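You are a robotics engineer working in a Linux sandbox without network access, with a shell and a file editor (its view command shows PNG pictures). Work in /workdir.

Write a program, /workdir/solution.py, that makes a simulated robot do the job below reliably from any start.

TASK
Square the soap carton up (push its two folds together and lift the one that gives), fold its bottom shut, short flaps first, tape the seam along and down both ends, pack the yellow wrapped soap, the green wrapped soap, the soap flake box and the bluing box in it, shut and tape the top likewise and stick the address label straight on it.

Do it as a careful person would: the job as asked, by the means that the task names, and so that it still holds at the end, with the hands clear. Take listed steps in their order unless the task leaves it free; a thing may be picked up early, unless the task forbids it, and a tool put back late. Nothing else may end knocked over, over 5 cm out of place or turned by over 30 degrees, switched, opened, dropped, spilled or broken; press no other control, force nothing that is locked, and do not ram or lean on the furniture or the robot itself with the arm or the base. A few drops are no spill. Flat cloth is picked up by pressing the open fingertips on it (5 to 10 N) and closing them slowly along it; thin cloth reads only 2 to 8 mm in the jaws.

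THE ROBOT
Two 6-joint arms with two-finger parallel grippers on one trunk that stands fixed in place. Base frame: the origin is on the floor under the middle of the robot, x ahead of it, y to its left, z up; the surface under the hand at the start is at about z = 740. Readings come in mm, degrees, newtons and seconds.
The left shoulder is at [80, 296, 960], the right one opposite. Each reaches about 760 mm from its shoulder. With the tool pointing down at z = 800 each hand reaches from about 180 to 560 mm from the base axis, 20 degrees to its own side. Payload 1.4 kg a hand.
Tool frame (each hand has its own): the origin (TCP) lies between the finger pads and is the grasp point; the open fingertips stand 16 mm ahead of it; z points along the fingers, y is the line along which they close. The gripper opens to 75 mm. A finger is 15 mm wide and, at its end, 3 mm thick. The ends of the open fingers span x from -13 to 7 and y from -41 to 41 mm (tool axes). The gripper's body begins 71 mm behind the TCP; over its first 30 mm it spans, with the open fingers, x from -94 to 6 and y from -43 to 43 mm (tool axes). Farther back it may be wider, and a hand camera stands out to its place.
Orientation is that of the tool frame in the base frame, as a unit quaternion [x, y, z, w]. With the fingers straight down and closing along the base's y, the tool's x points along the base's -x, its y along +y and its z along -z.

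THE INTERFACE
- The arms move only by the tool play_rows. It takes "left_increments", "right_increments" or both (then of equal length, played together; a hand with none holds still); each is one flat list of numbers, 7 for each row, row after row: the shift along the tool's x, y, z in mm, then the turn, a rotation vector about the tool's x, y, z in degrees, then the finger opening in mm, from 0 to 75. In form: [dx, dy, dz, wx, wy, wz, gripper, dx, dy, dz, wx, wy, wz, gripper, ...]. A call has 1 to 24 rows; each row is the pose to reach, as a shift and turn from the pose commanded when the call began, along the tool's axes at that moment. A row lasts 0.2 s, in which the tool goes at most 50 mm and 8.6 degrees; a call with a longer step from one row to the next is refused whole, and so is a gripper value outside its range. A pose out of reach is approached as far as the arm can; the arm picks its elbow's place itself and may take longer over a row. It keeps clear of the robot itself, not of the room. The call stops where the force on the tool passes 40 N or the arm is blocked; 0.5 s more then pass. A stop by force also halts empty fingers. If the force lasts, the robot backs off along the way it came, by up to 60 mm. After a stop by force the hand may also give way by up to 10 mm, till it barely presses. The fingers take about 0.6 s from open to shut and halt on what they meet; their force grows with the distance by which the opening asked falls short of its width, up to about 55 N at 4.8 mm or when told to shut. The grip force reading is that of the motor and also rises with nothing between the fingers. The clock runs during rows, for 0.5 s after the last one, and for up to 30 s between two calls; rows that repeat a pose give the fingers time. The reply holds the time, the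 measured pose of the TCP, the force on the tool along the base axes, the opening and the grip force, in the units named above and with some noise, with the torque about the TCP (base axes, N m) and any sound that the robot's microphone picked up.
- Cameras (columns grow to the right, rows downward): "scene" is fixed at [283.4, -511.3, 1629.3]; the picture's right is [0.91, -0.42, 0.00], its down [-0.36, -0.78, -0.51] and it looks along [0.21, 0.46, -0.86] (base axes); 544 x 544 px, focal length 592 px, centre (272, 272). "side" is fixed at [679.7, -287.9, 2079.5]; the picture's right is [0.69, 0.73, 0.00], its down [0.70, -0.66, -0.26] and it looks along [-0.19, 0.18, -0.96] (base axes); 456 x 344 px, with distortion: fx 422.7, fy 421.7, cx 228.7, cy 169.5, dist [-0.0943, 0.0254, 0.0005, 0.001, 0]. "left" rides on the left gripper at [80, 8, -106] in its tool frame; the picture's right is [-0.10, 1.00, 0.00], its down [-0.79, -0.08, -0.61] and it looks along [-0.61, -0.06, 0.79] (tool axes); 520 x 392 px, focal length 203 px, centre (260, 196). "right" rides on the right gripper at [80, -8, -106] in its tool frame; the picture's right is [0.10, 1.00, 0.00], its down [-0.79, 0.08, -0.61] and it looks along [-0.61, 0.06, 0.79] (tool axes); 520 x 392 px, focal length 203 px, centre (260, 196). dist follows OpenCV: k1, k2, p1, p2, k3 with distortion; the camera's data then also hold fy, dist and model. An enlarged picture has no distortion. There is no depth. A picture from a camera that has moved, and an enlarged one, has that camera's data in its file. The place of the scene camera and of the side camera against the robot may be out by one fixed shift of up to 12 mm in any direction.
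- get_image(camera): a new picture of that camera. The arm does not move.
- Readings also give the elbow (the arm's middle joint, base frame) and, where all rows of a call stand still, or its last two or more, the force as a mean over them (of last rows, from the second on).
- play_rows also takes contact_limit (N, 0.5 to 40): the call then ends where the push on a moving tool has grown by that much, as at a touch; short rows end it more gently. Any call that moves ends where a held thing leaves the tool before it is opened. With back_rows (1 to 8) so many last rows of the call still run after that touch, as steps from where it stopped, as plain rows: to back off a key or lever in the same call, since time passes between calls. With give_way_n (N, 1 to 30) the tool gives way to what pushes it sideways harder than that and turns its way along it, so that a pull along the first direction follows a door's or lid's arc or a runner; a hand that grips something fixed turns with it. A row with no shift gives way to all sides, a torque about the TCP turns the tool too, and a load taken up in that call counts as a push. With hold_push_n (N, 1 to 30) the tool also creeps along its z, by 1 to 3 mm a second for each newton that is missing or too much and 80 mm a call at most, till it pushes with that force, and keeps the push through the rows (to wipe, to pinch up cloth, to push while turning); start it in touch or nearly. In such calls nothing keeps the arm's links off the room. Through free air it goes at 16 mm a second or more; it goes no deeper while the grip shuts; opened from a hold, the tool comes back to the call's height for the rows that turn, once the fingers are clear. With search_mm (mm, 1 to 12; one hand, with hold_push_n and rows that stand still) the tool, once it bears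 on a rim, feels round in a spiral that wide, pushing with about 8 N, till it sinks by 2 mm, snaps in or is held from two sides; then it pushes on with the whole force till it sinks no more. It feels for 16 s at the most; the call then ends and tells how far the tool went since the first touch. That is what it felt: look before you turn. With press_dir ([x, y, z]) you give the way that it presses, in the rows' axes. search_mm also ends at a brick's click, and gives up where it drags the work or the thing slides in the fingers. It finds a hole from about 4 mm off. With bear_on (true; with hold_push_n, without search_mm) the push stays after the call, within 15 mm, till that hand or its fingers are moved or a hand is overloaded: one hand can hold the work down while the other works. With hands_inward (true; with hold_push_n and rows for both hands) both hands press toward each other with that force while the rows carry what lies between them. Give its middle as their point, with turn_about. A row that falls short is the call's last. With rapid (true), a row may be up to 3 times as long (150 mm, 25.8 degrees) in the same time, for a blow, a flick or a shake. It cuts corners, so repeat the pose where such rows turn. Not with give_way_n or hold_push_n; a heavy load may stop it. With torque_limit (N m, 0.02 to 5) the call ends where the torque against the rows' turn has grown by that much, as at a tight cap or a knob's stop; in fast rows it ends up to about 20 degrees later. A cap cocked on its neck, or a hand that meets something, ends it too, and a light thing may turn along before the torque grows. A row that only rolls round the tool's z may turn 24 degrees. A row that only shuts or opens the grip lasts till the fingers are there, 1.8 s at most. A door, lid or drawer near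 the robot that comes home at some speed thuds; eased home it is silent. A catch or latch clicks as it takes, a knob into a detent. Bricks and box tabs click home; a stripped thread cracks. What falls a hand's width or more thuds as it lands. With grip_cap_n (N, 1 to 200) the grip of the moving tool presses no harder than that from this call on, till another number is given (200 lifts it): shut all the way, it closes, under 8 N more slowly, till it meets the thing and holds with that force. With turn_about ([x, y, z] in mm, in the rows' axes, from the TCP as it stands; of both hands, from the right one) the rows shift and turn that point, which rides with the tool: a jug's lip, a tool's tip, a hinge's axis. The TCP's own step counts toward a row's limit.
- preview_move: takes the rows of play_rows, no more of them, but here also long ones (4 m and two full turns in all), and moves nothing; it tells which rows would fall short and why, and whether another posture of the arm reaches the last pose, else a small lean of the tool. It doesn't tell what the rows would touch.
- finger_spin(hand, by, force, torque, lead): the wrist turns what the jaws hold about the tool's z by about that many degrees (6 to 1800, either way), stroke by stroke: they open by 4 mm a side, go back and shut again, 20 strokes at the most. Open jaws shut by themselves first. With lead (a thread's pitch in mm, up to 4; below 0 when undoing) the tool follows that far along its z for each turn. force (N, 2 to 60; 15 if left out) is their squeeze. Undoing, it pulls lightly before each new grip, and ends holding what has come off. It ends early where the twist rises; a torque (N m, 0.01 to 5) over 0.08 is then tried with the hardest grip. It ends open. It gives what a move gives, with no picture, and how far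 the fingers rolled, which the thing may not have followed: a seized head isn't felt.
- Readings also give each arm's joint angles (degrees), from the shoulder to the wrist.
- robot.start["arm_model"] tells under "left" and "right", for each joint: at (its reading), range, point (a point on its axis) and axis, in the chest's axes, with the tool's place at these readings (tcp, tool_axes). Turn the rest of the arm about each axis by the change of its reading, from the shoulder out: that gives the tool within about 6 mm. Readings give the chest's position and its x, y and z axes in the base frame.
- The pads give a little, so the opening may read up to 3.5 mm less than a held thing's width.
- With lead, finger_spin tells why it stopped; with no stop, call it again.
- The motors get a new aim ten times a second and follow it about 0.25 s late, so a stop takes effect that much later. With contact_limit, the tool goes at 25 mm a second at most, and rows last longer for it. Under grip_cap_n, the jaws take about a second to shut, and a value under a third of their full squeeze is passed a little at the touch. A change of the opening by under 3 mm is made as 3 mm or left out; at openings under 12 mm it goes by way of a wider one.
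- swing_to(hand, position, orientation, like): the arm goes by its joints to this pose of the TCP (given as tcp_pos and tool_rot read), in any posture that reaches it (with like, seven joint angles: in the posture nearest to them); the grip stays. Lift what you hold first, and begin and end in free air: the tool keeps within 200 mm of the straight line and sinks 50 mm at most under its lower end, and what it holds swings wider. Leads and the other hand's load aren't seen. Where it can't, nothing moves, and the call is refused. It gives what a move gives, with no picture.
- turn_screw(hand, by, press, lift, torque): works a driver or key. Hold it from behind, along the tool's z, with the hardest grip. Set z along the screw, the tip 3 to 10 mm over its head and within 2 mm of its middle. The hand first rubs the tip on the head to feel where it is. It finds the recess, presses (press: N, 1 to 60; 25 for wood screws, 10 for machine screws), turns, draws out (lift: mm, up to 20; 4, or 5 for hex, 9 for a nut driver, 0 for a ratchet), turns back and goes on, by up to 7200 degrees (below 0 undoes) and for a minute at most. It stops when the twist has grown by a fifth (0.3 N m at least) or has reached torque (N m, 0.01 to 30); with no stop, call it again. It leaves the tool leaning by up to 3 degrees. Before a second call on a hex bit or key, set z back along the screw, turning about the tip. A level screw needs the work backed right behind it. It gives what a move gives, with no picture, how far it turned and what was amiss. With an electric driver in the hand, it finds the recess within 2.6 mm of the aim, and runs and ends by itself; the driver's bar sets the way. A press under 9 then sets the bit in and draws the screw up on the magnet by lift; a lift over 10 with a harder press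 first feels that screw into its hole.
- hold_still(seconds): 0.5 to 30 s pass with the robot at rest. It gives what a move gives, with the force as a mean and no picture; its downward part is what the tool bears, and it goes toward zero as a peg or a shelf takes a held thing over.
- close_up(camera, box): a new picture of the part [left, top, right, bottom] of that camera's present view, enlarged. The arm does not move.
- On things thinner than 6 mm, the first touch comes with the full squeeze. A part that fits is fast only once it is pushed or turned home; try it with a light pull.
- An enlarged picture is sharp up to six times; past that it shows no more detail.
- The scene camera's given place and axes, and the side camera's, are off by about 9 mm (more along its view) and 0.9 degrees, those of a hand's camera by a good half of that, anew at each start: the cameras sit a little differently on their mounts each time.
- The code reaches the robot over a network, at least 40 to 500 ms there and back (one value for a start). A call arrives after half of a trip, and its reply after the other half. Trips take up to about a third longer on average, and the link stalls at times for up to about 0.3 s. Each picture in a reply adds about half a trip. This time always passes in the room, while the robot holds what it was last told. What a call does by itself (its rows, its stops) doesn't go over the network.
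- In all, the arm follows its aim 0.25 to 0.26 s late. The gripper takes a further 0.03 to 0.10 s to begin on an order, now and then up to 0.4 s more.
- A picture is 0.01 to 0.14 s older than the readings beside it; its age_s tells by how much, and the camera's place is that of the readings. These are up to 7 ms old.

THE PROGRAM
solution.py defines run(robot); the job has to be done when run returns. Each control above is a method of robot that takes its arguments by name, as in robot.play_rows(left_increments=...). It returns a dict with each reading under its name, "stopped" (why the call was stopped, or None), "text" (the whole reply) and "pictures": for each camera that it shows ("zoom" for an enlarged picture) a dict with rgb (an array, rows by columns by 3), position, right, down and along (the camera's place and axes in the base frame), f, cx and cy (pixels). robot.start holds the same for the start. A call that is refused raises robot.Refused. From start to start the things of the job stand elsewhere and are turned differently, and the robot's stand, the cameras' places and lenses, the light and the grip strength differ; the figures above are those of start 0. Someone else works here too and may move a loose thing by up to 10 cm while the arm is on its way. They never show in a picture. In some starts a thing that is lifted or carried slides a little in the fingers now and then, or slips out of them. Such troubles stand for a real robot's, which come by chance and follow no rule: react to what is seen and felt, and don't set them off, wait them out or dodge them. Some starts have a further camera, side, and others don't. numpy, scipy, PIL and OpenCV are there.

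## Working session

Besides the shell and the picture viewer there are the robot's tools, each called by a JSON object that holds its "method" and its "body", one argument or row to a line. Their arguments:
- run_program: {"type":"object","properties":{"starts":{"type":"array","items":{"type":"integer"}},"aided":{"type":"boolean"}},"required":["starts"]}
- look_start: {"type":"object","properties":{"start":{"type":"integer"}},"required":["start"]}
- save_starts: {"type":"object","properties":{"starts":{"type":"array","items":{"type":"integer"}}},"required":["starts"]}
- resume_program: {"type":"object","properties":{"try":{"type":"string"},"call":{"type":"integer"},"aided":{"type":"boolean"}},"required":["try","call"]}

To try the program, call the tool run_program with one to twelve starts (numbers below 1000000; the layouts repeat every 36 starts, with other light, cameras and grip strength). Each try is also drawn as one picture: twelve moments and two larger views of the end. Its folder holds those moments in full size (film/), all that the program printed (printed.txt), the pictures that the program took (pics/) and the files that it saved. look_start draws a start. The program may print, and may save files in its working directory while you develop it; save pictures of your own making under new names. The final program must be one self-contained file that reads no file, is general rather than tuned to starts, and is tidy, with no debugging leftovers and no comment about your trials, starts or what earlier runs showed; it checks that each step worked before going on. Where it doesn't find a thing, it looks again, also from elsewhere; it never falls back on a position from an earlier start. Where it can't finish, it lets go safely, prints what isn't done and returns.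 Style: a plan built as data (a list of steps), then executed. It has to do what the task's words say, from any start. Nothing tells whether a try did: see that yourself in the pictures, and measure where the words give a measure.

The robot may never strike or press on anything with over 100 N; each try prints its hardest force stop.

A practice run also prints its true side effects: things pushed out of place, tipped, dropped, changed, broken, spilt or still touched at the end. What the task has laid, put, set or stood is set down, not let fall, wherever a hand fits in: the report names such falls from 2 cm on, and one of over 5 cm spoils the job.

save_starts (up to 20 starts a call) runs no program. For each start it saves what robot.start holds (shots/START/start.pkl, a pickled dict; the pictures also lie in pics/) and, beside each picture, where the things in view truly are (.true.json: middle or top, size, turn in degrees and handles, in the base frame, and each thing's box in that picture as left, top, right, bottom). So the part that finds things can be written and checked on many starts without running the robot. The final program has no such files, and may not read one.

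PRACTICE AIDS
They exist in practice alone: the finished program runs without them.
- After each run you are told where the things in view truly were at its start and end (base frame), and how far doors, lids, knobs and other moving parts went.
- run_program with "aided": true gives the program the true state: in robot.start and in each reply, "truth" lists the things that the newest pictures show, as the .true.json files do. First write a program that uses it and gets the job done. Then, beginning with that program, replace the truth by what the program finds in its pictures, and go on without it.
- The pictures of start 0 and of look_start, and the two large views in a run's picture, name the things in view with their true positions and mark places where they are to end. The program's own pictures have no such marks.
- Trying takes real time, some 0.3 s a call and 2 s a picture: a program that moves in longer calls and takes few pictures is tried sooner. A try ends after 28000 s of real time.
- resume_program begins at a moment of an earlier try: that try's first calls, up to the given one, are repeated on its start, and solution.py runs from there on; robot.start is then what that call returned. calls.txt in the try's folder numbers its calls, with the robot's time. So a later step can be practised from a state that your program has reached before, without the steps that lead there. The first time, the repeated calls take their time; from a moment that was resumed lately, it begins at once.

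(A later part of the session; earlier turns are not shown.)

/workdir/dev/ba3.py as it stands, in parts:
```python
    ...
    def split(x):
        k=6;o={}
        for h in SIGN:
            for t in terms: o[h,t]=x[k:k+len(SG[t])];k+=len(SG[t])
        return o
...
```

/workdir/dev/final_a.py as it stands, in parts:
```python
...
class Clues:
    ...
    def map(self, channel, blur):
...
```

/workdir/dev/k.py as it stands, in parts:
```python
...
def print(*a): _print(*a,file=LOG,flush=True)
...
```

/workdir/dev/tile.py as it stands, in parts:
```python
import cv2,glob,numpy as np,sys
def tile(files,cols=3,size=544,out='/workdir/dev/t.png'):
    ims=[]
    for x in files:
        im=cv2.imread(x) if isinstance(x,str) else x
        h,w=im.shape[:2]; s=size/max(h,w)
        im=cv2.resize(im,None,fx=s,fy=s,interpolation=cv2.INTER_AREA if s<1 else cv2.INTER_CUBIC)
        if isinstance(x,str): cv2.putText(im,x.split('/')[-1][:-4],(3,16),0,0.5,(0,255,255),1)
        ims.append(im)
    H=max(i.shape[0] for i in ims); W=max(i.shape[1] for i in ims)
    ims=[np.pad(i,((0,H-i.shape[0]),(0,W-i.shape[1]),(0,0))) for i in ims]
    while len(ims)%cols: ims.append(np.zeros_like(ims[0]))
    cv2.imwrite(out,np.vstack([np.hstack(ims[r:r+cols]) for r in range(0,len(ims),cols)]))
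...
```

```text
truly, at the start (base frame, mm): soap carton middle [520.0, -157.0, 742.0], turned -88.0 degrees; wrapped soap middle [360.0, 79.0, 759.0], turned -116.0 degrees; soap carton inside top [476.0, -158.0, 828.0], turned -88.0 degrees; wrapped soap middle [385.0, 241.0, 759.0], turned 67.0 degrees; soap flake box middle [520.0, 44.0, 759.0], turned 157.0 degrees; bluing box middle [549.0, 241.0, 756.0], turned 148.0 degrees; address label middle [665.0, 124.0, 815.0], turned -72.0 degrees; soap carton left bottom flap middle [429.0, -125.0, 749.0], turned to 0.0 degrees (shut 90.0, open 0.0); soap carton front bottom flap middle [426.0, -160.0, 742.0], turned to 0.0 degrees (shut 90.0, open 0.0); soap carton back bottom flap middle [432.0, -330.0, 752.0], turned to 0.0 degrees (shut 90.0, open 0.0); soap carton left wall middle [519.0, -121.0, 749.0], turned to 2.0 degrees (shut 90.0, open 0.0); soap carton back wall middle [526.0, -326.0, 752.0], turned to 178.0 degrees (shut 90.0, open 0.0); soap carton left top flap middle [609.0, -118.0, 749.0], turned to 0.0 degrees (shut 90.0, open 0.0); soap carton front top flap middle [614.0, -153.0, 742.0], turned to 0.0 degrees (shut 90.0, open 0.0); soap carton back top flap middle [620.0, -323.0, 752.0], turned to 0.0 degrees (shut 90.0, open 0.0)
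truly, at the end (base frame, mm): soap carton middle [505.0, -135.0, 792.0], turned -54.0 degrees; wrapped soap middle [472.0, -182.0, 765.0], turned 127.0 degrees; soap carton inside top [435.0, -186.0, 748.0], turned -54.0 degrees; wrapped soap middle [414.0, -220.0, 765.0], turned -55.0 degrees; soap flake box middle [475.0, -181.0, 803.0], turned -53.0 degrees; bluing box middle [415.0, -217.0, 800.0], turned -54.0 degrees; address label middle [402.0, -209.0, 845.0], turned -145.0 degrees; soap carton back wall middle [366.0, -239.0, 792.0], turned to 91.2 degrees (shut 90.0, open 0.0); soap carton back top flap middle [401.0, -214.0, 843.0], turned to 90.1 degrees (shut 90.0, open 0.0); soap carton right top flap middle [481.0, -251.0, 839.0], turned to 89.8 degrees (shut 90.0, open 0.0); soap carton back bottom flap middle [401.0, -214.0, 742.0], turned to 90.0 degrees (shut 90.0, open 0.0); soap carton left top flap middle [390.0, -122.0, 828.0], turned to 104.5 degrees (shut 90.0, open 0.0); soap carton right wall middle [507.0, -286.0, 792.0], turned to 88.8 degrees (shut 90.0, open 0.0); soap carton front top flap middle [470.0, -160.0, 843.0], turned to 89.9 degrees (shut 90.0, open 0.0); soap carton left wall middle [365.0, -89.0, 792.0], turned to 88.8 degrees (shut 90.0, open 0.0); soap carton left bottom flap middle [390.0, -123.0, 751.0], turned to 97.5 degrees (shut 90.0, open 0.0)
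truly, parts that move: soap carton left bottom flap turns from 90 (shut) to 0 (open) degrees: 0 at the start, 0 to 172 on the way, 97.5 at the end; soap carton front bottom flap turns from 90 (shut) to 0 (open) degrees: 0 at the start, 0 to 90.7 on the way, 90 at the end; soap carton back bottom flap turns from 90 (shut) to 0 (open) degrees: 0 at the start, -0.6 to 90.2 on the way, 90 at the end; soap carton left wall turns from 90 (shut) to 0 (open) degrees: 2 at the start, 2 to 135 on the way, 88.8 at the end; soap carton back wall turns from 90 (shut) to 0 (open) degrees: 178 at the start, 45 to 178 on the way, 91.2 at the end; soap carton left top flap turns from 90 (shut) to 0 (open) degrees: 0 at the start, 0 to 172 on the way, 104.5 at the end; soap carton front top flap turns from 90 (shut) to 0 (open) degrees: 0 at the start, -0.1 to 89.9 on the way, 89.9 at the end; soap carton back top flap turns from 90 (shut) to 0 (open) degrees: 0 at the start, -0.8 to 90.3 on the way, 90.1 at the end
turn it upright: stopped: stopped in row 11 (left hand): the arm was blocked; the commanded pose is now the measured one
turn it upright: stopped: stopped in row 11 (left hand): the arm was blocked; the commanded pose is now the measured one
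The carton is packed, taped and labelled.

start 1025: the program ran to its end; ended at 1245 s after 707 calls; force stops 1, the hardest at 40 N; side effects: none; picture: runs/081_start1025/film.png
truly, at the start (base frame, mm): soap carton middle [439.0, -228.0, 742.0], turned -90.0 degrees; wrapped soap middle [317.0, -32.0, 759.0], turned 7.0 degrees; soap carton inside top [394.0, -228.0, 828.0], turned -90.0 degrees; wrapped soap middle [517.0, 172.0, 759.0], turned 22.0 degrees; soap flake box middle [452.0, -10.0, 759.0], turned 174.0 degrees; bluing box middle [322.0, 131.0, 756.0], turned 13.0 degrees; address label middle [616.0, -19.0, 815.0], turned -107.0 degrees; soap carton left bottom flap middle [349.0, -192.0, 749.0], turned to 0.0 degrees (shut 90.0, open 0.0); soap carton front bottom flap middle [345.0, -227.0, 742.0], turned to 0.0 degrees (shut 90.0, open 0.0); soap carton left wall middle [439.0, -192.0, 749.0], turned to 2.0 degrees (shut 90.0, open 0.0); soap carton left top flap middle [529.0, -193.0, 749.0], turned to 0.0 degrees (shut 90.0, open 0.0); soap carton back bottom flap middle [345.0, -397.0, 752.0], turned to 0.0 degrees (shut 90.0, open 0.0); soap carton front top flap middle [533.0, -228.0, 742.0], turned to 0.0 degrees (shut 90.0, open 0.0); soap carton back wall middle [439.0, -397.0, 752.0], turned to 178.0 degrees (shut 90.0, open 0.0); soap carton right bottom flap middle [349.0, -433.0, 745.0], turned to -0.0 degrees (shut 90.0, open 0.0); soap carton right wall middle [439.0, -433.0, 745.0], turned to 2.0 degrees (shut 90.0, open 0.0)
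truly, at the end (base frame, mm): soap carton middle [489.0, -130.0, 792.0], turned -48.0 degrees; wrapped soap middle [470.0, -174.0, 765.0], turned -46.0 degrees; wrapped soap middle [412.0, -226.0, 765.0], turned -49.0 degrees; soap flake box middle [463.0, -173.0, 803.0], turned 133.0 degrees; bluing box middle [410.0, -220.0, 800.0], turned 133.0 degrees; address label middle [397.0, -217.0, 845.0], turned -138.0 degrees; soap carton back wall middle [363.0, -250.0, 792.0], turned to 92.0 degrees (shut 90.0, open 0.0); soap carton back top flap middle [395.0, -221.0, 843.0], turned to 90.2 degrees (shut 90.0, open 0.0); soap carton right top flap middle [477.0, -250.0, 839.0], turned to 89.9 degrees (shut 90.0, open 0.0); soap carton left top flap middle [374.0, -129.0, 828.0], turned to 104.7 degrees (shut 90.0, open 0.0); soap carton back bottom flap middle [395.0, -221.0, 742.0], turned to 90.0 degrees (shut 90.0, open 0.0); soap carton front top flap middle [457.0, -159.0, 843.0], turned to 90.2 degrees (shut 90.0, open 0.0); soap carton right wall middle [507.0, -281.0, 792.0], turned to 88.0 degrees (shut 90.0, open 0.0); soap carton left wall middle [345.0, -99.0, 792.0], turned to 88.0 degrees (shut 90.0, open 0.0); soap carton left bottom flap middle [374.0, -130.0, 751.0], turned to 97.6 degrees (shut 90.0, open 0.0); soap carton front bottom flap middle [457.0, -159.0, 742.0], turned to 90.0 degrees (shut 90.0, open 0.0)
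truly, parts that move: soap carton left bottom flap turns from 90 (shut) to 0 (open) degrees: 0 at the start, 0 to 172 on the way, 97.6 at the end; soap carton front bottom flap turns from 90 (shut) to 0 (open) degrees: 0 at the start, 0 to 90.6 on the way, 90 at the end; soap carton left wall turns from 90 (shut) to 0 (open) degrees: 2 at the start, 2 to 135 on the way, 88 at the end; soap carton left top flap turns from 90 (shut) to 0 (open) degrees: 0 at the start, 0 to 172 on the way, 104.7 at the end; soap carton back bottom flap turns from 90 (shut) to 0 (open) degrees: 0 at the start, -2.6 to 90.5 on the way, 90 at the end; soap carton front top flap turns from 90 (shut) to 0 (open) degrees: 0 at the start, -7.8 to 90.3 on the way, 90.2 at the end; soap carton back wall turns from 90 (shut) to 0 (open) degrees: 178 at the start, 45 to 178 on the way, 92 at the end; soap carton right bottom flap turns from 90 (shut) to 0 (open) degrees: -0 at the start, -0 to 172 on the way, 89.7 at the end
pack the green wrapped soap: stopped: stopped in row 4 (left hand): the held thing left the tool; the commanded pose is now the measured one
pack the soap flake box: stopped: stopped in row 4 (left hand): the held thing left the tool; the commanded pose is now the measured one
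The carton is packed, taped and labelled.

start 1026: the program ran to its end; ended at 1049 s after 568 calls; force stops 0; side effects: none; picture: runs/081_start1026/film.png
truly, at the start (base frame, mm): soap carton middle [499.0, -187.0, 742.0], turned -88.0 degrees; wrapped soap middle [400.0, 96.0, 759.0], turned -40.0 degrees; soap carton inside top [454.0, -188.0, 828.0], turned -88.0 degrees; wrapped soap middle [477.0, 1.0, 759.0], turned -178.0 degrees; soap flake box middle [527.0, 155.0, 759.0], turned -148.0 degrees; bluing box middle [400.0, 210.0, 756.0], turned 156.0 degrees; address label middle [653.0, 83.0, 815.0], turned -96.0 degrees; soap carton left bottom flap middle [407.0, -155.0, 749.0], turned to 0.0 degrees (shut 90.0, open 0.0); soap carton front bottom flap middle [405.0, -190.0, 742.0], turned to 0.0 degrees (shut 90.0, open 0.0); soap carton left wall middle [497.0, -151.0, 749.0], turned to 2.0 degrees (shut 90.0, open 0.0); soap carton back bottom flap middle [412.0, -360.0, 752.0], turned to 0.0 degrees (shut 90.0, open 0.0); soap carton right bottom flap middle [417.0, -395.0, 745.0], turned to -0.0 degrees (shut 90.0, open 0.0); soap carton back wall middle [506.0, -356.0, 752.0], turned to 178.0 degrees (shut 90.0, open 0.0); soap carton left top flap middle [587.0, -148.0, 749.0], turned to 0.0 degrees (shut 90.0, open 0.0); soap carton front top flap middle [592.0, -183.0, 742.0], turned to 0.0 degrees (shut 90.0, open 0.0); soap carton right wall middle [507.0, -392.0, 745.0], turned to 2.0 degrees (shut 90.0, open 0.0)
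truly, at the end (base frame, mm): wrapped soap middle [481.0, -174.0, 765.0], turned -51.0 degrees; soap carton inside top [436.0, -175.0, 748.0], turned -52.0 degrees; wrapped soap middle [425.0, -213.0, 765.0], turned -54.0 degrees; soap flake box middle [479.0, -167.0, 803.0], turned -53.0 degrees; bluing box middle [424.0, -212.0, 800.0], turned -51.0 degrees; address label middle [405.0, -205.0, 845.0], turned -143.0 degrees; soap carton back wall middle [371.0, -233.0, 792.0], turned to 92.3 degrees (shut 90.0, open 0.0); soap carton back top flap middle [405.0, -207.0, 843.0], turned to 90.1 degrees (shut 90.0, open 0.0); soap carton right top flap middle [485.0, -241.0, 839.0], turned to 89.9 degrees (shut 90.0, open 0.0); soap carton back bottom flap middle [405.0, -207.0, 742.0], turned to 90.0 degrees (shut 90.0, open 0.0); soap carton left top flap middle [390.0, -113.0, 828.0], turned to 104.8 degrees (shut 90.0, open 0.0); soap carton right wall middle [512.0, -274.0, 792.0], turned to 87.7 degrees (shut 90.0, open 0.0); soap carton front top flap middle [470.0, -148.0, 843.0], turned to 90.1 degrees (shut 90.0, open 0.0); soap carton left wall middle [363.0, -81.0, 792.0], turned to 87.7 degrees (shut 90.0, open 0.0); soap carton left bottom flap middle [391.0, -114.0, 752.0], turned to 98.0 degrees (shut 90.0, open 0.0); soap carton front bottom flap middle [470.0, -148.0, 742.0], turned to 90.0 degrees (shut 90.0, open 0.0)
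truly, parts that move: soap carton left bottom flap turns from 90 (shut) to 0 (open) degrees: 0 at the start, 0 to 172 on the way, 98 at the end; soap carton front bottom flap turns from 90 (shut) to 0 (open) degrees: 0 at the start, -0.3 to 90.6 on the way, 90 at the end; soap carton left wall turns from 90 (shut) to 0 (open) degrees: 2 at the start, 2 to 134.9 on the way, 87.7 at the end; soap carton back bottom flap turns from 90 (shut) to 0 (open) degrees: 0 at the start, -1.3 to 90.6 on the way, 90 at the end; soap carton right bottom flap turns from 90 (shut) to 0 (open) degrees: -0 at the start, -0 to 172 on the way, 89.7 at the end; soap carton back wall turns from 90 (shut) to 0 (open) degrees: 178 at the start, 45.1 to 178 on the way, 92.3 at the end; soap carton left top flap turns from 90 (shut) to 0 (open) degrees: 0 at the start, 0 to 172 on the way, 104.8 at the end; soap carton front top flap turns from 90 (shut) to 0 (open) degrees: 0 at the start, -1.5 to 90.2 on the way, 90.1 at the end
The carton is packed, taped and labelled.

start 1027: the program ran to its end; ended at 1306 s after 728 calls; force stops 0; side effects: none; picture: runs/081_start1027/film.png
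truly, at the start (base frame, mm): soap carton middle [538.0, -284.0, 742.0], turned -79.0 degrees; wrapped soap middle [372.0, -88.0, 759.0], turned -118.0 degrees; soap carton inside top [494.0, -292.0, 828.0], turned -79.0 degrees; wrapped soap middle [599.0, 85.0, 759.0], turned 28.0 degrees; soap flake box middle [505.0, -91.0, 759.0], turned 171.0 degrees; bluing box middle [400.0, 58.0, 756.0], turned 41.0 degrees; address label middle [681.0, -48.0, 815.0], turned -110.0 degrees; soap carton left bottom flap middle [443.0, -266.0, 749.0], turned to 0.0 degrees (shut 90.0, open 0.0); soap carton front bottom flap middle [445.0, -301.0, 742.0], turned to 0.0 degrees (shut 90.0, open 0.0); soap carton left wall middle [531.0, -250.0, 749.0], turned to 2.0 degrees (shut 90.0, open 0.0); soap carton back bottom flap middle [476.0, -468.0, 752.0], turned to 0.0 degrees (shut 90.0, open 0.0); soap carton left top flap middle [620.0, -233.0, 749.0], turned to 0.0 degrees (shut 90.0, open 0.0); soap carton right bottom flap middle [487.0, -502.0, 745.0], turned to -0.0 degrees (shut 90.0, open 0.0); soap carton front top flap middle [630.0, -267.0, 742.0], turned to 0.0 degrees (shut 90.0, open 0.0); soap carton back wall middle [569.0, -451.0, 752.0], turned to 178.0 degrees (shut 90.0, open 0.0); soap carton right wall middle [575.0, -486.0, 745.0], turned to 2.0 degrees (shut 90.0, open 0.0)
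truly, at the end (base frame, mm): wrapped soap middle [467.0, -192.0, 765.0], turned 128.0 degrees; soap carton inside top [428.0, -199.0, 748.0], turned -54.0 degrees; wrapped soap middle [411.0, -238.0, 765.0], turned -55.0 degrees; soap flake box middle [470.0, -195.0, 803.0], turned -55.0 degrees; bluing box middle [410.0, -234.0, 800.0], turned 128.0 degrees; address label middle [396.0, -225.0, 845.0], turned -144.0 degrees; soap carton back wall middle [361.0, -255.0, 792.0], turned to 92.1 degrees (shut 90.0, open 0.0); soap carton back top flap middle [396.0, -230.0, 843.0], turned to 90.2 degrees (shut 90.0, open 0.0); soap carton right top flap middle [474.0, -266.0, 839.0], turned to 89.9 degrees (shut 90.0, open 0.0); soap carton back bottom flap middle [396.0, -230.0, 742.0], turned to 90.0 degrees (shut 90.0, open 0.0); soap carton left top flap middle [384.0, -136.0, 828.0], turned to 104.9 degrees (shut 90.0, open 0.0); soap carton front top flap middle [463.0, -174.0, 843.0], turned to 90.2 degrees (shut 90.0, open 0.0); soap carton right wall middle [501.0, -300.0, 792.0], turned to 87.9 degrees (shut 90.0, open 0.0); soap carton left wall middle [358.0, -103.0, 792.0], turned to 87.9 degrees (shut 90.0, open 0.0); soap carton left bottom flap middle [384.0, -137.0, 751.0], turned to 97.3 degrees (shut 90.0, open 0.0); soap carton front bottom flap middle [463.0, -174.0, 742.0], turned to 90.0 degrees (shut 90.0, open 0.0)
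truly, parts that move: soap carton left bottom flap turns from 90 (shut) to 0 (open) degrees: 0 at the start, -0.3 to 172 on the way, 97.3 at the end; soap carton front bottom flap turns from 90 (shut) to 0 (open) degrees: 0 at the start, -2.7 to 90.6 on the way, 90 at the end; soap carton left wall turns from 90 (shut) to 0 (open) degrees: 2 at the start, 2 to 135 on the way, 87.9 at the end; soap carton back bottom flap turns from 90 (shut) to 0 (open) degrees: 0 at the start, -0.6 to 90.5 on the way, 90 at the end; soap carton left top flap turns from 90 (shut) to 0 (open) degrees: 0 at the start, 0 to 172 on the way, 104.9 at the end; soap carton right bottom flap turns from 90 (shut) to 0 (open) degrees: -0 at the start, -0 to 172 on the way, 89.7 at the end; soap carton front top flap turns from 90 (shut) to 0 (open) degrees: 0 at the start, -11.4 to 90.3 on the way, 90.2 at the end; soap carton back wall turns from 90 (shut) to 0 (open) degrees: 178 at the start, 45 to 178 on the way, 92.1 at the end
pack the yellow wrapped soap: stopped: stopped in row 4 (right hand): the held thing left the tool; the commanded pose is now the measured one
pack the bluing box: stopped: stopped in row 4 (right hand): the held thing left the tool; the commanded pose is now the measured one
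The carton is packed, taped and labelled.

start 1028: the program ran to its end; ended at 1200 s after 627 calls; force stops 1, the hardest at 40 N; side effects: none; picture: runs/081_start1028/film.png
truly, at the start (base frame, mm): soap carton middle [516.0, -168.0, 742.0], turned -94.0 degrees; wrapped soap middle [420.0, 37.0, 759.0], turned -86.0 degrees; soap carton inside top [471.0, -165.0, 828.0], turned -94.0 degrees; wrapped soap middle [359.0, 154.0, 759.0], turned 96.0 degrees; soap flake box middle [525.0, 40.0, 759.0], turned 0.0 degrees; bluing box middle [446.0, 178.0, 756.0], turned -59.0 degrees; address label middle [645.0, 95.0, 815.0], turned -90.0 degrees; soap carton front bottom flap middle [422.0, -161.0, 742.0], turned to 0.0 degrees (shut 90.0, open 0.0); soap carton left bottom flap middle [429.0, -127.0, 749.0], turned to 0.0 degrees (shut 90.0, open 0.0); soap carton back bottom flap middle [411.0, -331.0, 752.0], turned to 0.0 degrees (shut 90.0, open 0.0); soap carton left wall middle [518.0, -133.0, 749.0], turned to 2.0 degrees (shut 90.0, open 0.0); soap carton right bottom flap middle [413.0, -366.0, 745.0], turned to -0.0 degrees (shut 90.0, open 0.0); soap carton back wall middle [505.0, -337.0, 752.0], turned to 178.0 degrees (shut 90.0, open 0.0); soap carton right wall middle [502.0, -372.0, 745.0], turned to 2.0 degrees (shut 90.0, open 0.0); soap carton left top flap middle [608.0, -139.0, 749.0], turned to 0.0 degrees (shut 90.0, open 0.0); soap carton front top flap middle [610.0, -174.0, 742.0], turned to 0.0 degrees (shut 90.0, open 0.0)
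truly, at the end (base frame, mm): soap carton middle [499.0, -149.0, 792.0], turned -51.0 degrees; wrapped soap middle [472.0, -195.0, 765.0], turned -51.0 degrees; wrapped soap middle [416.0, -242.0, 765.0], turned -52.0 degrees; soap flake box middle [474.0, -197.0, 803.0], turned 128.0 degrees; bluing box middle [418.0, -239.0, 800.0], turned 130.0 degrees; address label middle [400.0, -232.0, 845.0], turned -142.0 degrees; soap carton back wall middle [365.0, -259.0, 792.0], turned to 90.6 degrees (shut 90.0, open 0.0); soap carton back top flap middle [398.0, -232.0, 843.0], turned to 90.1 degrees (shut 90.0, open 0.0); soap carton right top flap middle [481.0, -265.0, 839.0], turned to 89.9 degrees (shut 90.0, open 0.0); soap carton left top flap middle [382.0, -141.0, 828.0], turned to 104.8 degrees (shut 90.0, open 0.0); soap carton back bottom flap middle [398.0, -232.0, 742.0], turned to 90.0 degrees (shut 90.0, open 0.0); soap carton front top flap middle [465.0, -176.0, 843.0], turned to 90.1 degrees (shut 90.0, open 0.0); soap carton right wall middle [508.0, -299.0, 792.0], turned to 89.4 degrees (shut 90.0, open 0.0); soap carton left wall middle [355.0, -109.0, 792.0], turned to 89.4 degrees (shut 90.0, open 0.0); soap carton left bottom flap middle [382.0, -142.0, 751.0], turned to 97.0 degrees (shut 90.0, open 0.0); soap carton front bottom flap middle [465.0, -176.0, 742.0], turned to 90.0 degrees (shut 90.0, open 0.0)
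truly, parts that move: soap carton front bottom flap turns from 90 (shut) to 0 (open) degrees: 0 at the start, -0.9 to 90.9 on the way, 90 at the end; soap carton left bottom flap turns from 90 (shut) to 0 (open) degrees: 0 at the start, 0 to 172 on the way, 97 at the end; soap carton back bottom flap turns from 90 (shut) to 0 (open) degrees: 0 at the start, 0 to 90.7 on the way, 90 at the end; soap carton left wall turns from 90 (shut) to 0 (open) degrees: 2 at the start, 2 to 135 on the way, 89.4 at the end; soap carton right bottom flap turns from 90 (shut) to 0 (open) degrees: -0 at the start, -0 to 172 on the way, 89.7 at the end; soap carton back wall turns from 90 (shut) to 0 (open) degrees: 178 at the start, 45 to 178 on the way, 90.6 at the end; soap carton right wall turns from 90 (shut) to 0 (open) degrees: 2 at the start, 2 to 135 on the way, 89.4 at the end; soap carton left top flap turns from 90 (shut) to 0 (open) degrees: 0 at the start, 0 to 172 on the way, 104.8 at the end
put the tape gun back: stopped: stopped in row 2 (right hand): the force on the tool passed its limit at 40 N (the readings are from after the stop); the commanded pose is now the measured one
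The carton is packed, taped and labelled.

start 1029: the program ran to its end; ended at 1257 s after 626 calls; force stops 0; side effects: none; picture: runs/081_start1029/film.png
truly, at the start (base frame, mm): wrapped soap middle [436.0, 177.0, 759.0], turned 4.0 degrees; soap carton inside top [497.0, -112.0, 828.0], turned -95.0 degrees; wrapped soap middle [481.0, 76.0, 759.0], turned -93.0 degrees; soap flake box middle [362.0, 27.0, 759.0], turned 85.0 degrees; bluing box middle [293.0, 190.0, 756.0], turned -65.0 degrees; address label middle [577.0, 165.0, 815.0], turned -98.0 degrees; soap carton front bottom flap middle [448.0, -108.0, 742.0], turned to 0.0 degrees (shut 90.0, open 0.0); soap carton left bottom flap middle [455.0, -73.0, 749.0], turned to 0.0 degrees (shut 90.0, open 0.0); soap carton back bottom flap middle [433.0, -277.0, 752.0], turned to 0.0 degrees (shut 90.0, open 0.0); soap carton right bottom flap middle [434.0, -313.0, 745.0], turned to -0.0 degrees (shut 90.0, open 0.0); label feeder middle [603.0, 162.0, 777.0], turned -98.0 degrees; soap carton left wall middle [544.0, -81.0, 749.0], turned to 2.0 degrees (shut 90.0, open 0.0); soap carton back wall middle [526.0, -286.0, 752.0], turned to 178.0 degrees (shut 90.0, open 0.0); soap carton right wall middle [523.0, -321.0, 745.0], turned to 2.0 degrees (shut 90.0, open 0.0); soap carton left top flap middle [634.0, -89.0, 749.0], turned to 0.0 degrees (shut 90.0, open 0.0); soap carton front top flap middle [635.0, -125.0, 742.0], turned to 0.0 degrees (shut 90.0, open 0.0)
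truly, at the end (base frame, mm): soap carton middle [515.0, -126.0, 792.0], turned -53.0 degrees; wrapped soap middle [488.0, -165.0, 765.0], turned 129.0 degrees; soap carton inside top [446.0, -178.0, 748.0], turned -53.0 degrees; wrapped soap middle [429.0, -212.0, 765.0], turned 125.0 degrees; soap flake box middle [485.0, -166.0, 803.0], turned -51.0 degrees; bluing box middle [425.0, -210.0, 800.0], turned 127.0 degrees; address label middle [413.0, -209.0, 845.0], turned -144.0 degrees; soap carton back wall middle [378.0, -233.0, 792.0], turned to 91.2 degrees (shut 90.0, open 0.0); soap carton back top flap middle [413.0, -207.0, 843.0], turned to 90.2 degrees (shut 90.0, open 0.0); soap carton right top flap middle [494.0, -243.0, 839.0], turned to 89.9 degrees (shut 90.0, open 0.0); soap carton back bottom flap middle [413.0, -207.0, 742.0], turned to 90.0 degrees (shut 90.0, open 0.0); soap carton left top flap middle [399.0, -115.0, 828.0], turned to 104.5 degrees (shut 90.0, open 0.0); soap carton right wall middle [520.0, -277.0, 792.0], turned to 88.8 degrees (shut 90.0, open 0.0); soap carton front top flap middle [480.0, -152.0, 843.0], turned to 90.1 degrees (shut 90.0, open 0.0); soap carton left wall middle [373.0, -83.0, 792.0], turned to 88.8 degrees (shut 90.0, open 0.0); soap carton left bottom flap middle [399.0, -116.0, 751.0], turned to 97.3 degrees (shut 90.0, open 0.0)
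truly, parts that move: soap carton front bottom flap turns from 90 (shut) to 0 (open) degrees: 0 at the start, -1.1 to 90.8 on the way, 90 at the end; soap carton left bottom flap turns from 90 (shut) to 0 (open) degrees: 0 at the start, 0 to 172 on the way, 97.3 at the end; soap carton back bottom flap turns from 90 (shut) to 0 (open) degrees: 0 at the start, -0.3 to 90.7 on the way, 90 at the end; soap carton right bottom flap turns from 90 (shut) to 0 (open) degrees: -0 at the start, -0 to 172 on the way, 89.7 at the end; soap carton left wall turns from 90 (shut) to 0 (open) degrees: 2 at the start, 2 to 135 on the way, 88.8 at the end; soap carton back wall turns from 90 (shut) to 0 (open) degrees: 178 at the start, 45 to 178 on the way, 91.2 at the end; soap carton right wall turns from 90 (shut) to 0 (open) degrees: 2 at the start, 2 to 135 on the way, 88.8 at the end; soap carton left top flap turns from 90 (shut) to 0 (open) degrees: 0 at the start, 0 to 172 on the way, 104.5 at the end
The carton is packed, taped and labelled.

start 1030: the program ran to its end; ended at 1186 s after 436 calls; force stops 0; side effects: none; picture: runs/081_start1030/film.png
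truly, at the start (base frame, mm): soap carton middle [500.0, -115.0, 742.0], turned -90.0 degrees; wrapped soap middle [375.0, 59.0, 759.0], turned -33.0 degrees; soap carton inside top [455.0, -115.0, 828.0], turned -90.0 degrees; wrapped soap middle [369.0, 181.0, 759.0], turned -29.0 degrees; soap flake box middle [572.0, 91.0, 759.0], turned -81.0 degrees; bluing box middle [479.0, 178.0, 756.0], turned 92.0 degrees; address label middle [666.0, 145.0, 815.0], turned -91.0 degrees; soap carton left bottom flap middle [410.0, -80.0, 749.0], turned to 0.0 degrees (shut 90.0, open 0.0); soap carton front bottom flap middle [406.0, -115.0, 742.0], turned to 0.0 degrees (shut 90.0, open 0.0); soap carton left wall middle [500.0, -80.0, 749.0], turned to 2.0 degrees (shut 90.0, open 0.0); soap carton back bottom flap middle [406.0, -285.0, 752.0], turned to 0.0 degrees (shut 90.0, open 0.0); soap carton back wall middle [500.0, -285.0, 752.0], turned to 178.0 degrees (shut 90.0, open 0.0); soap carton left top flap middle [590.0, -80.0, 749.0], turned to 0.0 degrees (shut 90.0, open 0.0); soap carton front top flap middle [594.0, -115.0, 742.0], turned to 0.0 degrees (shut 90.0, open 0.0); soap carton back top flap middle [594.0, -285.0, 752.0], turned to 0.0 degrees (shut 90.0, open 0.0)
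truly, at the end (base frame, mm): soap carton middle [524.0, -121.0, 915.0], turned -38.0 degrees; wrapped soap middle [377.0, 71.0, 759.0], turned -22.0 degrees; soap carton inside top [552.0, -86.0, 829.0], turned -38.0 degrees; wrapped soap middle [369.0, 181.0, 759.0], turned -29.0 degrees; soap flake box middle [580.0, 235.0, 759.0], turned -79.0 degrees; bluing box middle [479.0, 178.0, 756.0], turned 92.0 degrees; address label middle [666.0, 145.0, 815.0], turned -91.0 degrees; soap carton front top flap middle [467.0, -194.0, 907.0], turned to 10.8 degrees (shut 90.0, open 0.0); soap carton left wall middle [430.0, -47.0, 828.0], turned to 88.2 degrees (shut 90.0, open 0.0); soap carton left top flap middle [374.0, -118.0, 828.0], turned to -1.1 degrees (shut 90.0, open 0.0); soap carton left bottom flap middle [488.0, -43.0, 830.0], turned to 100.1 degrees (shut 90.0, open 0.0); soap carton front bottom flap middle [555.0, -81.0, 872.0], turned to 90.5 degrees (shut 90.0, open 0.0); soap carton back top flap middle [470.0, -198.0, 742.0], turned to 0.9 degrees (shut 90.0, open 0.0); soap carton right top flap middle [567.0, -269.0, 829.0], turned to -0.5 degrees (shut 90.0, open 0.0); red tape gun middle [539.0, -489.0, 769.0], turned 45.0 degrees; soap carton back bottom flap middle [560.0, -84.0, 785.0], turned to 90.2 degrees (shut 90.0, open 0.0)
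truly, parts that move: soap carton left bottom flap turns from 90 (shut) to 0 (open) degrees: 0 at the start, 0 to 172 on the way, 100.1 at the end; soap carton front bottom flap turns from 90 (shut) to 0 (open) degrees: 0 at the start, -0.4 to 90.7 on the way, 90.5 at the end; soap carton left wall turns from 90 (shut) to 0 (open) degrees: 2 at the start, 2 to 135 on the way, 88.2 at the end; soap carton back bottom flap turns from 90 (shut) to 0 (open) degrees: 0 at the start, 0 to 90.4 on the way, 90.2 at the end; soap carton back wall turns from 90 (shut) to 0 (open) degrees: 178 at the start, 45 to 178 on the way, 91.8 at the end; soap carton left top flap turns from 90 (shut) to 0 (open) degrees: 0 at the start, -3.6 to 0.1 on the way, -1.1 at the end; soap carton front top flap turns from 90 (shut) to 0 (open) degrees: 0 at the start, 0 to 26.2 on the way, 10.8 at the end; soap carton back top flap turns from 90 (shut) to 0 (open) degrees: 0 at the start, -0.1 to 5.1 on the way, 0.9 at the end
turn it upright: the carton is not to be seen as it should stand
look again: the carton is not to be seen as it should stand
pack the yellow wrapped soap: the carton is not to be seen as it should stand
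look again: the carton is not to be seen as it should stand
pack the yellow wrapped soap: the carton is not to be seen as it should stand
look again: the carton is not to be seen as it should stand
pack the yellow wrapped soap: the carton is not to be seen as it should stand
pack the yellow wrapped soap: no way to take hold of the yellow wrapped soap
pack the yellow wrapped soap: no way to take hold of the yellow wrapped soap
pack the yellow wrapped soap: no way to take hold of the yellow wrapped soap
Not done: pack the yellow wrapped soap; pack the green wrapped soap; pack the soap flake box; pack the bluing box; set the packed carton in its place; fold the top's short flaps; fold the top's far long flap; fold the top's near long flap; tape the top; put the tape gun back; stick the label on; check the label
```

```bash
cd /workdir; ls runs/081_start1030 runs/081_start1030/film | head -40; ls runs/081_start1030/pics | wc -l; sed -n 1,12p runs/081_start1030/calls.txt | cut -c1-200
```

```text
runs/081_start1030:
calls.txt
film
film.png
pics
printed.txt
solution.py

runs/081_start1030/film:
00_0s.png
01_31s.png
02_95s.png
03_171s.png
04_252s.png
05_350s.png
06_487s.png
07_650s.png
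08_786s.png
09_940s.png
10_1037s.png
11_1186s.png
374
1 3.1 s play_rows
2 3.6 s get_image
3 4.3 s get_image
4 8.2 s play_rows
5 8.7 s get_image
6 9.4 s get_image
7 10.0 s get_image
8 13.7 s play_rows
9 14.2 s get_image
10 14.8 s get_image
11 18.2 s play_rows
12 18.7 s get_image
```

View /workdir/runs/081_start1010/film.png

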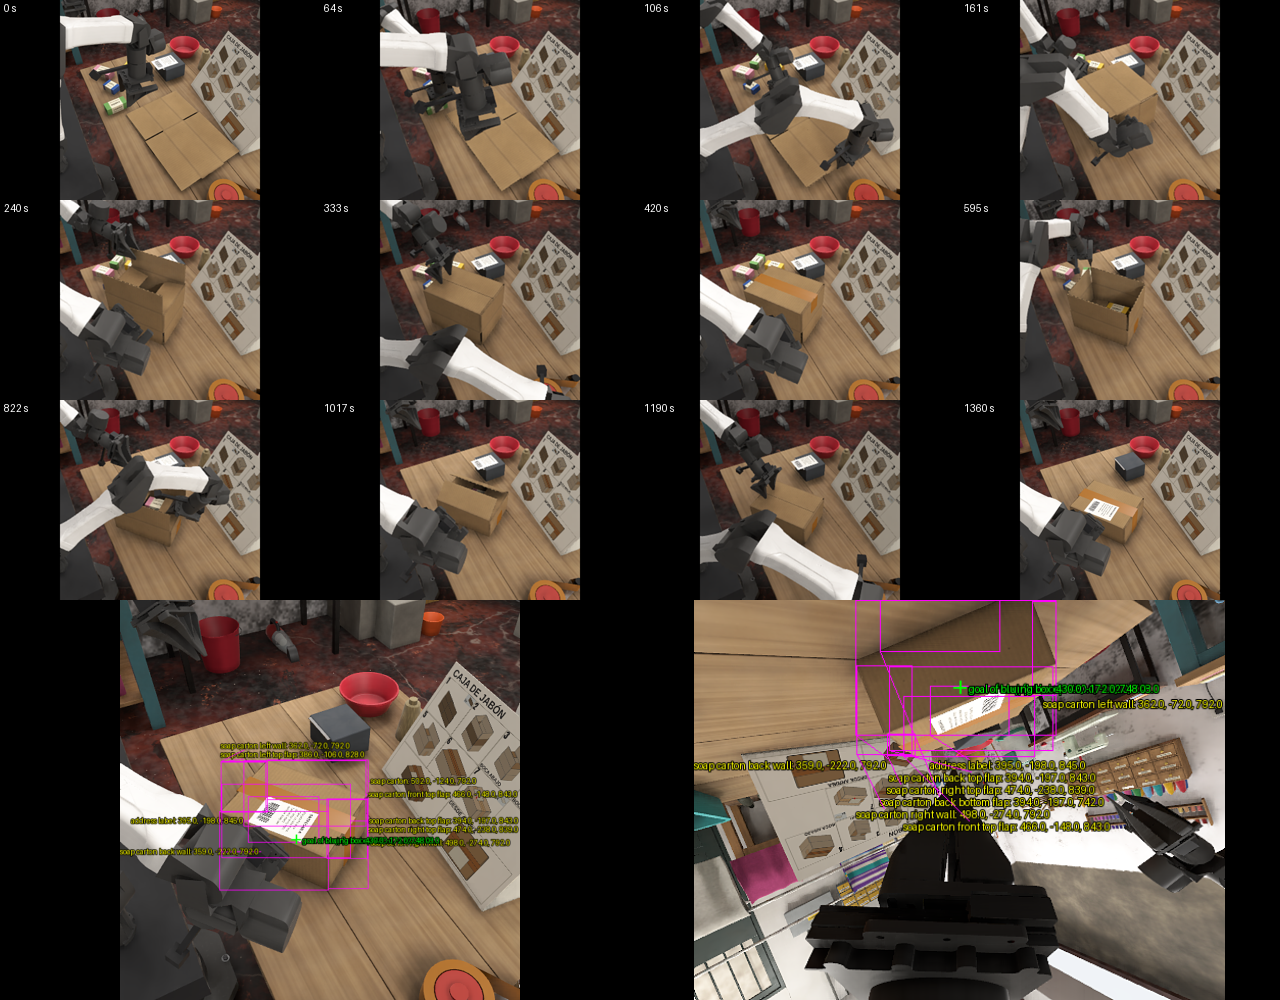

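```bash
cd /workdir; ls runs/081_start1011/pics | sed -n '1,6p;200,206p'; cat runs/081_start1011/pics/$(ls runs/081_start1011/pics | grep json | sed -n 100p) | head -c 700; echo; grep -v -E "play_rows$|get_image$|close_up$" runs/081_start1011/calls.txt | head -30; grep -n "def show" -A16 dev/lib.py
```

```text
000_left.json
000_left.png
000_right.json
000_right.png
000_scene.json
000_scene.png
357_zoom.png
366_zoom.json
366_zoom.png
367_zoom.json
367_zoom.png
368_right.json
368_right.png
{"position": [222.3, 5.2, 911.4], "right": [-0.7457, 0.6657, -0.0285], "down": [0.2649, 0.3355, 0.904], "along": [0.6114, 0.6666, -0.4265], "f": 316.5, "cx": 264.7, "cy": 305.1, "age_s": 0.036}
96 186.6 s hold_still
126 294.7 s hold_still
148 332.4 s hold_still
166 361.2 s hold_still
460 862.3 s hold_still
478 897.5 s hold_still
68:def show(run, t0, t1, cols=3, h=380):
69-    ims = []
70-    for t, f in pics_between(run, t0, t1):
71-        im = cv2.imread(f)[..., ::-1]; im = cv2.resize(im, None, fx=h / im.shape[0], fy=h / im.shape[0], interpolation=cv2.INTER_AREA).copy()
72-        cv2.putText(im, '%.0f' % t, (4, 16), 0, 0.55, (255, 255, 0), 2); ims.append(im)
73-    save(grid_of(ims, cols)); print(len(ims))
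```

```bash
cd /workdir; sed -n 55,68p dev/lib.py; cat > dev/cv.py <<'E'
"""cv.py RUN START calls...  -> tiles pictures of these calls (a-b ranges);  with -l lists the calls compactly"""
import sys, glob, cv2, numpy as np, re
run, start = sys.argv[1:3]; d = '/workdir/runs/%s_start%s/' % (run, start)
calls = {int(l.split()[0]): (float(l.split()[1]), l.split()[3]) for l in open(d + 'calls.txt') if l[0].isdigit()}
if sys.argv[3] == '-l':
    a, b = map(float, sys.argv[4:6]); out = []
    for n, (t, name) in calls.items():
        if a <= t <= b:
            f = glob.glob(d + 'pics/%03d_*.png' % n)
            out.append('%d:%.0f%s' % (n, t, {'play_rows': '', 'get_image': 'I', 'close_up': 'Z'}.get(name, name) + ('' if f or name not in ('get_image', 'close_up') else '?')))
    print(' '.join(out)); sys.exit()
import os
H = int(os.environ.get('H', 330)); C = int(os.environ.get('C', 4)); ims = []
for arg in sys.argv[3:]:
    a, b = (arg.split('-') * 2)[:2] if '-' in arg else (arg, arg)
    for n in range(int(a), int(b) + 1):
        for f in glob.glob(d + 'pics/%03d_*.png' % n):
            im = cv2.imread(f); im = cv2.resize(im, None, fx=H / im.shape[0], fy=H / im.shape[0], interpolation=cv2.INTER_AREA)
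            cv2.putText(im, '%d %.0fs' % (n, calls.get(n, (0,))[0]), (4, 16), 0, 0.55, (0, 255, 255), 2); ims.append(im)
rows = [np.hstack(ims[k:k + C]) for k in range(0, len(ims), C)]; W = max(r.shape[1] for r in rows)
cv2.imwrite('/workdir/dev/t.png', np.vstack([np.pad(r, ((0, 0), (0, W - r.shape[1]), (0, 0))) for r in rows])); print(len(ims))
E
python3 dev/cv.py 081 1011 -l 900 1200
```

```text
    def blk(b, c, t=1): cv2.polylines(im, [cv2.convexHull(px(b.corners()))], True, c, t)
    T = job.table; cv2.polylines(im, [px(np.array([(T.near, -800), (T.near, T.left), (900, T.left)]))], False, (120, 80, 0), 2)
    for b in (job.zone or []): blk(b, (170, 220, 170))
    for b in job.clutter + ROBOT: blk(b, (150, 150, 150))
    for n, bs in job.things().items():
        for b in bs: blk(b, {'y': (200, 200, 0), 'g': (0, 150, 0), 's': (255, 100, 200), 'b': (0, 0, 255), 'c': (150, 90, 30), 'f': (0, 0, 0)}[n[0]] if n != 'gun' else (255, 0, 0), 2 if n != 'carton' else 1)
    for b in extra: blk(b, (0, 200, 200))
    return im
def pics_between(run, t0, t1):
    """files of the pictures taken between two times"""
    calls = [l.split() for l in open('/workdir/runs/%s/calls.txt' % run) if l.split()[-1] in ('close_up', 'get_image')]
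    fs = [f for f in sorted(glob.glob('/workdir/runs/%s/pics/*.png' % run), key=lambda f: int(os.path.basename(f).split('_')[0])) if not os.path.basename(f).startswith('000')]
    return [(float(c[1]), f) for c, f in zip(calls, fs) if t0 <= float(c[1]) <= t1]
def show(run, t0, t1, cols=3, h=380):
480:900 481:902 482:902Z? 483:902I? 484:902I? 485:913 486:913Z? 487:913I? 488:913I? 489:916 490:918 491:922 492:922Z 493:922I 494:922I 495:928 496:928Z 497:928I 498:931 499:932 500:933 501:934 502:936 503:937 504:938 505:939I? 506:941 507:947 508:949 509:949I 510:950 511:952 512:954 513:956 514:958 515:960 516:961 517:963 518:966 519:968 520:974 521:975 522:978 523:980 524:981 525:983 526:984 527:985 528:987 529:988 530:992 531:998 532:1000 533:1001 534:1003 535:1004 536:1006 537:1012 538:1013 539:1013Z 540:1014Z 541:1014Z? 542:1018Z? 543:1018Z 544:1018Z 545:1018Z? 546:1019Z? 547:1019Z? 548:1021 549:1022 550:1023 551:1023Z? 552:1024Z 553:1024Z? 554:1028 555:1028Z? 556:1028I 557:1028Z? 558:1030 559:1032 560:1034 561:1036 562:1036Z? 563:1036I? 564:1037Z? 565:1045 566:1047 567:1047Z? 568:1047I? 569:1050 570:1051 571:1052 572:1053 573:1055 574:1056 575:1057 576:1058 577:1060 578:1060I? 579:1062 580:1068 581:1070 582:1070I? 583:1071 584:1073 585:1075 586:1077 587:1079 588:1081 589:1083 590:1084 591:1088 592:1091 593:1096 594:1098 595:1101 596:1102 597:1104 598:1105 599:1107 600:1108 601:1109 602:1111 603:1114 604:1121 605:1123 606:1124 607:1126 608:1127 609:1129 610:1135 611:1136 612:1137Z 613:1137Z 614:1137Z? 615:1138Z? 616:1138Z 617:1138Z 618:1142 619:1142Z? 620:1142Z? 621:1144 622:1145 623:1147 624:1148 625:1150 626:1153 627:1158 628:1158Z? 629:1158I? 630:1158I? 631:1161 632:1162 633:1163 634:1164 635:1166 636:1170 637:1171 638:1172 639:1174 640:1175 641:1178 642:1179 643:1181 644:1182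 645:1185 646:1187 647:1190 648:1190Z? 649:1191Z? 650:1191Z? 651:1192Z? 652:1192Z? 653:1192Z?
```

```bash
cd /workdir; cat > dev/cv.py <<'E'
"""cv.py RUN START:calls ...  -> tiles pictures of these calls (a-b ranges);  cv.py RUN START -l t0 t1 lists the calls"""
import sys, glob, cv2, numpy as np, os
run = sys.argv[1]
def load(start):
    d = '/workdir/runs/%s_start%s/' % (run, start)
    calls = {int(l.split()[0]): (float(l.split()[1]), l.split()[3]) for l in open(d + 'calls.txt') if l[0].isdigit()}
    fs = [f for f in sorted(glob.glob(d + 'pics/*.png'), key=lambda f: int(os.path.basename(f).split('_')[0])) if not os.path.basename(f).startswith('000')]
    return calls, dict(zip([n for n, c in calls.items() if c[1] in ('get_image', 'close_up')], fs))
if len(sys.argv) > 3 and sys.argv[3] == '-l':
    calls, pics = load(sys.argv[2]); a, b = map(float, sys.argv[4:6])
    print(' '.join('%d:%.0f%s' % (n, t, {'play_rows': '', 'get_image': 'I', 'close_up': 'Z'}.get(name, name)) for n, (t, name) in calls.items() if a <= t <= b)); sys.exit()
H = int(os.environ.get('H', 330)); C = int(os.environ.get('C', 4)); ims = []
for arg in sys.argv[2:]:
    start, rs = arg.split(':'); calls, pics = load(start)
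    for r in rs.split(','):
        a, b = (r.split('-') * 2)[:2]
        for n in range(int(a), int(b) + 1):
            if n in pics:
                im = cv2.imread(pics[n]); im = cv2.resize(im, None, fx=H / im.shape[0], fy=H / im.shape[0], interpolation=cv2.INTER_AREA)
                cv2.putText(im, '%s %d %.0fs' % (start, n, calls[n][0]), (4, 16), 0, 0.55, (0, 255, 255), 2); ims.append(im)
rows = [np.hstack(ims[k:k + C]) for k in range(0, len(ims), C)]; W = max(r.shape[1] for r in rows)
cv2.imwrite('/workdir/dev/t.png', np.vstack([np.pad(r, ((0, 0), (0, W - r.shape[1]), (0, 0))) for r in rows])); print(len(ims))
E
C=3 python3 dev/cv.py 081 1011:505,509,542-544,615-617
```

```text
8
```

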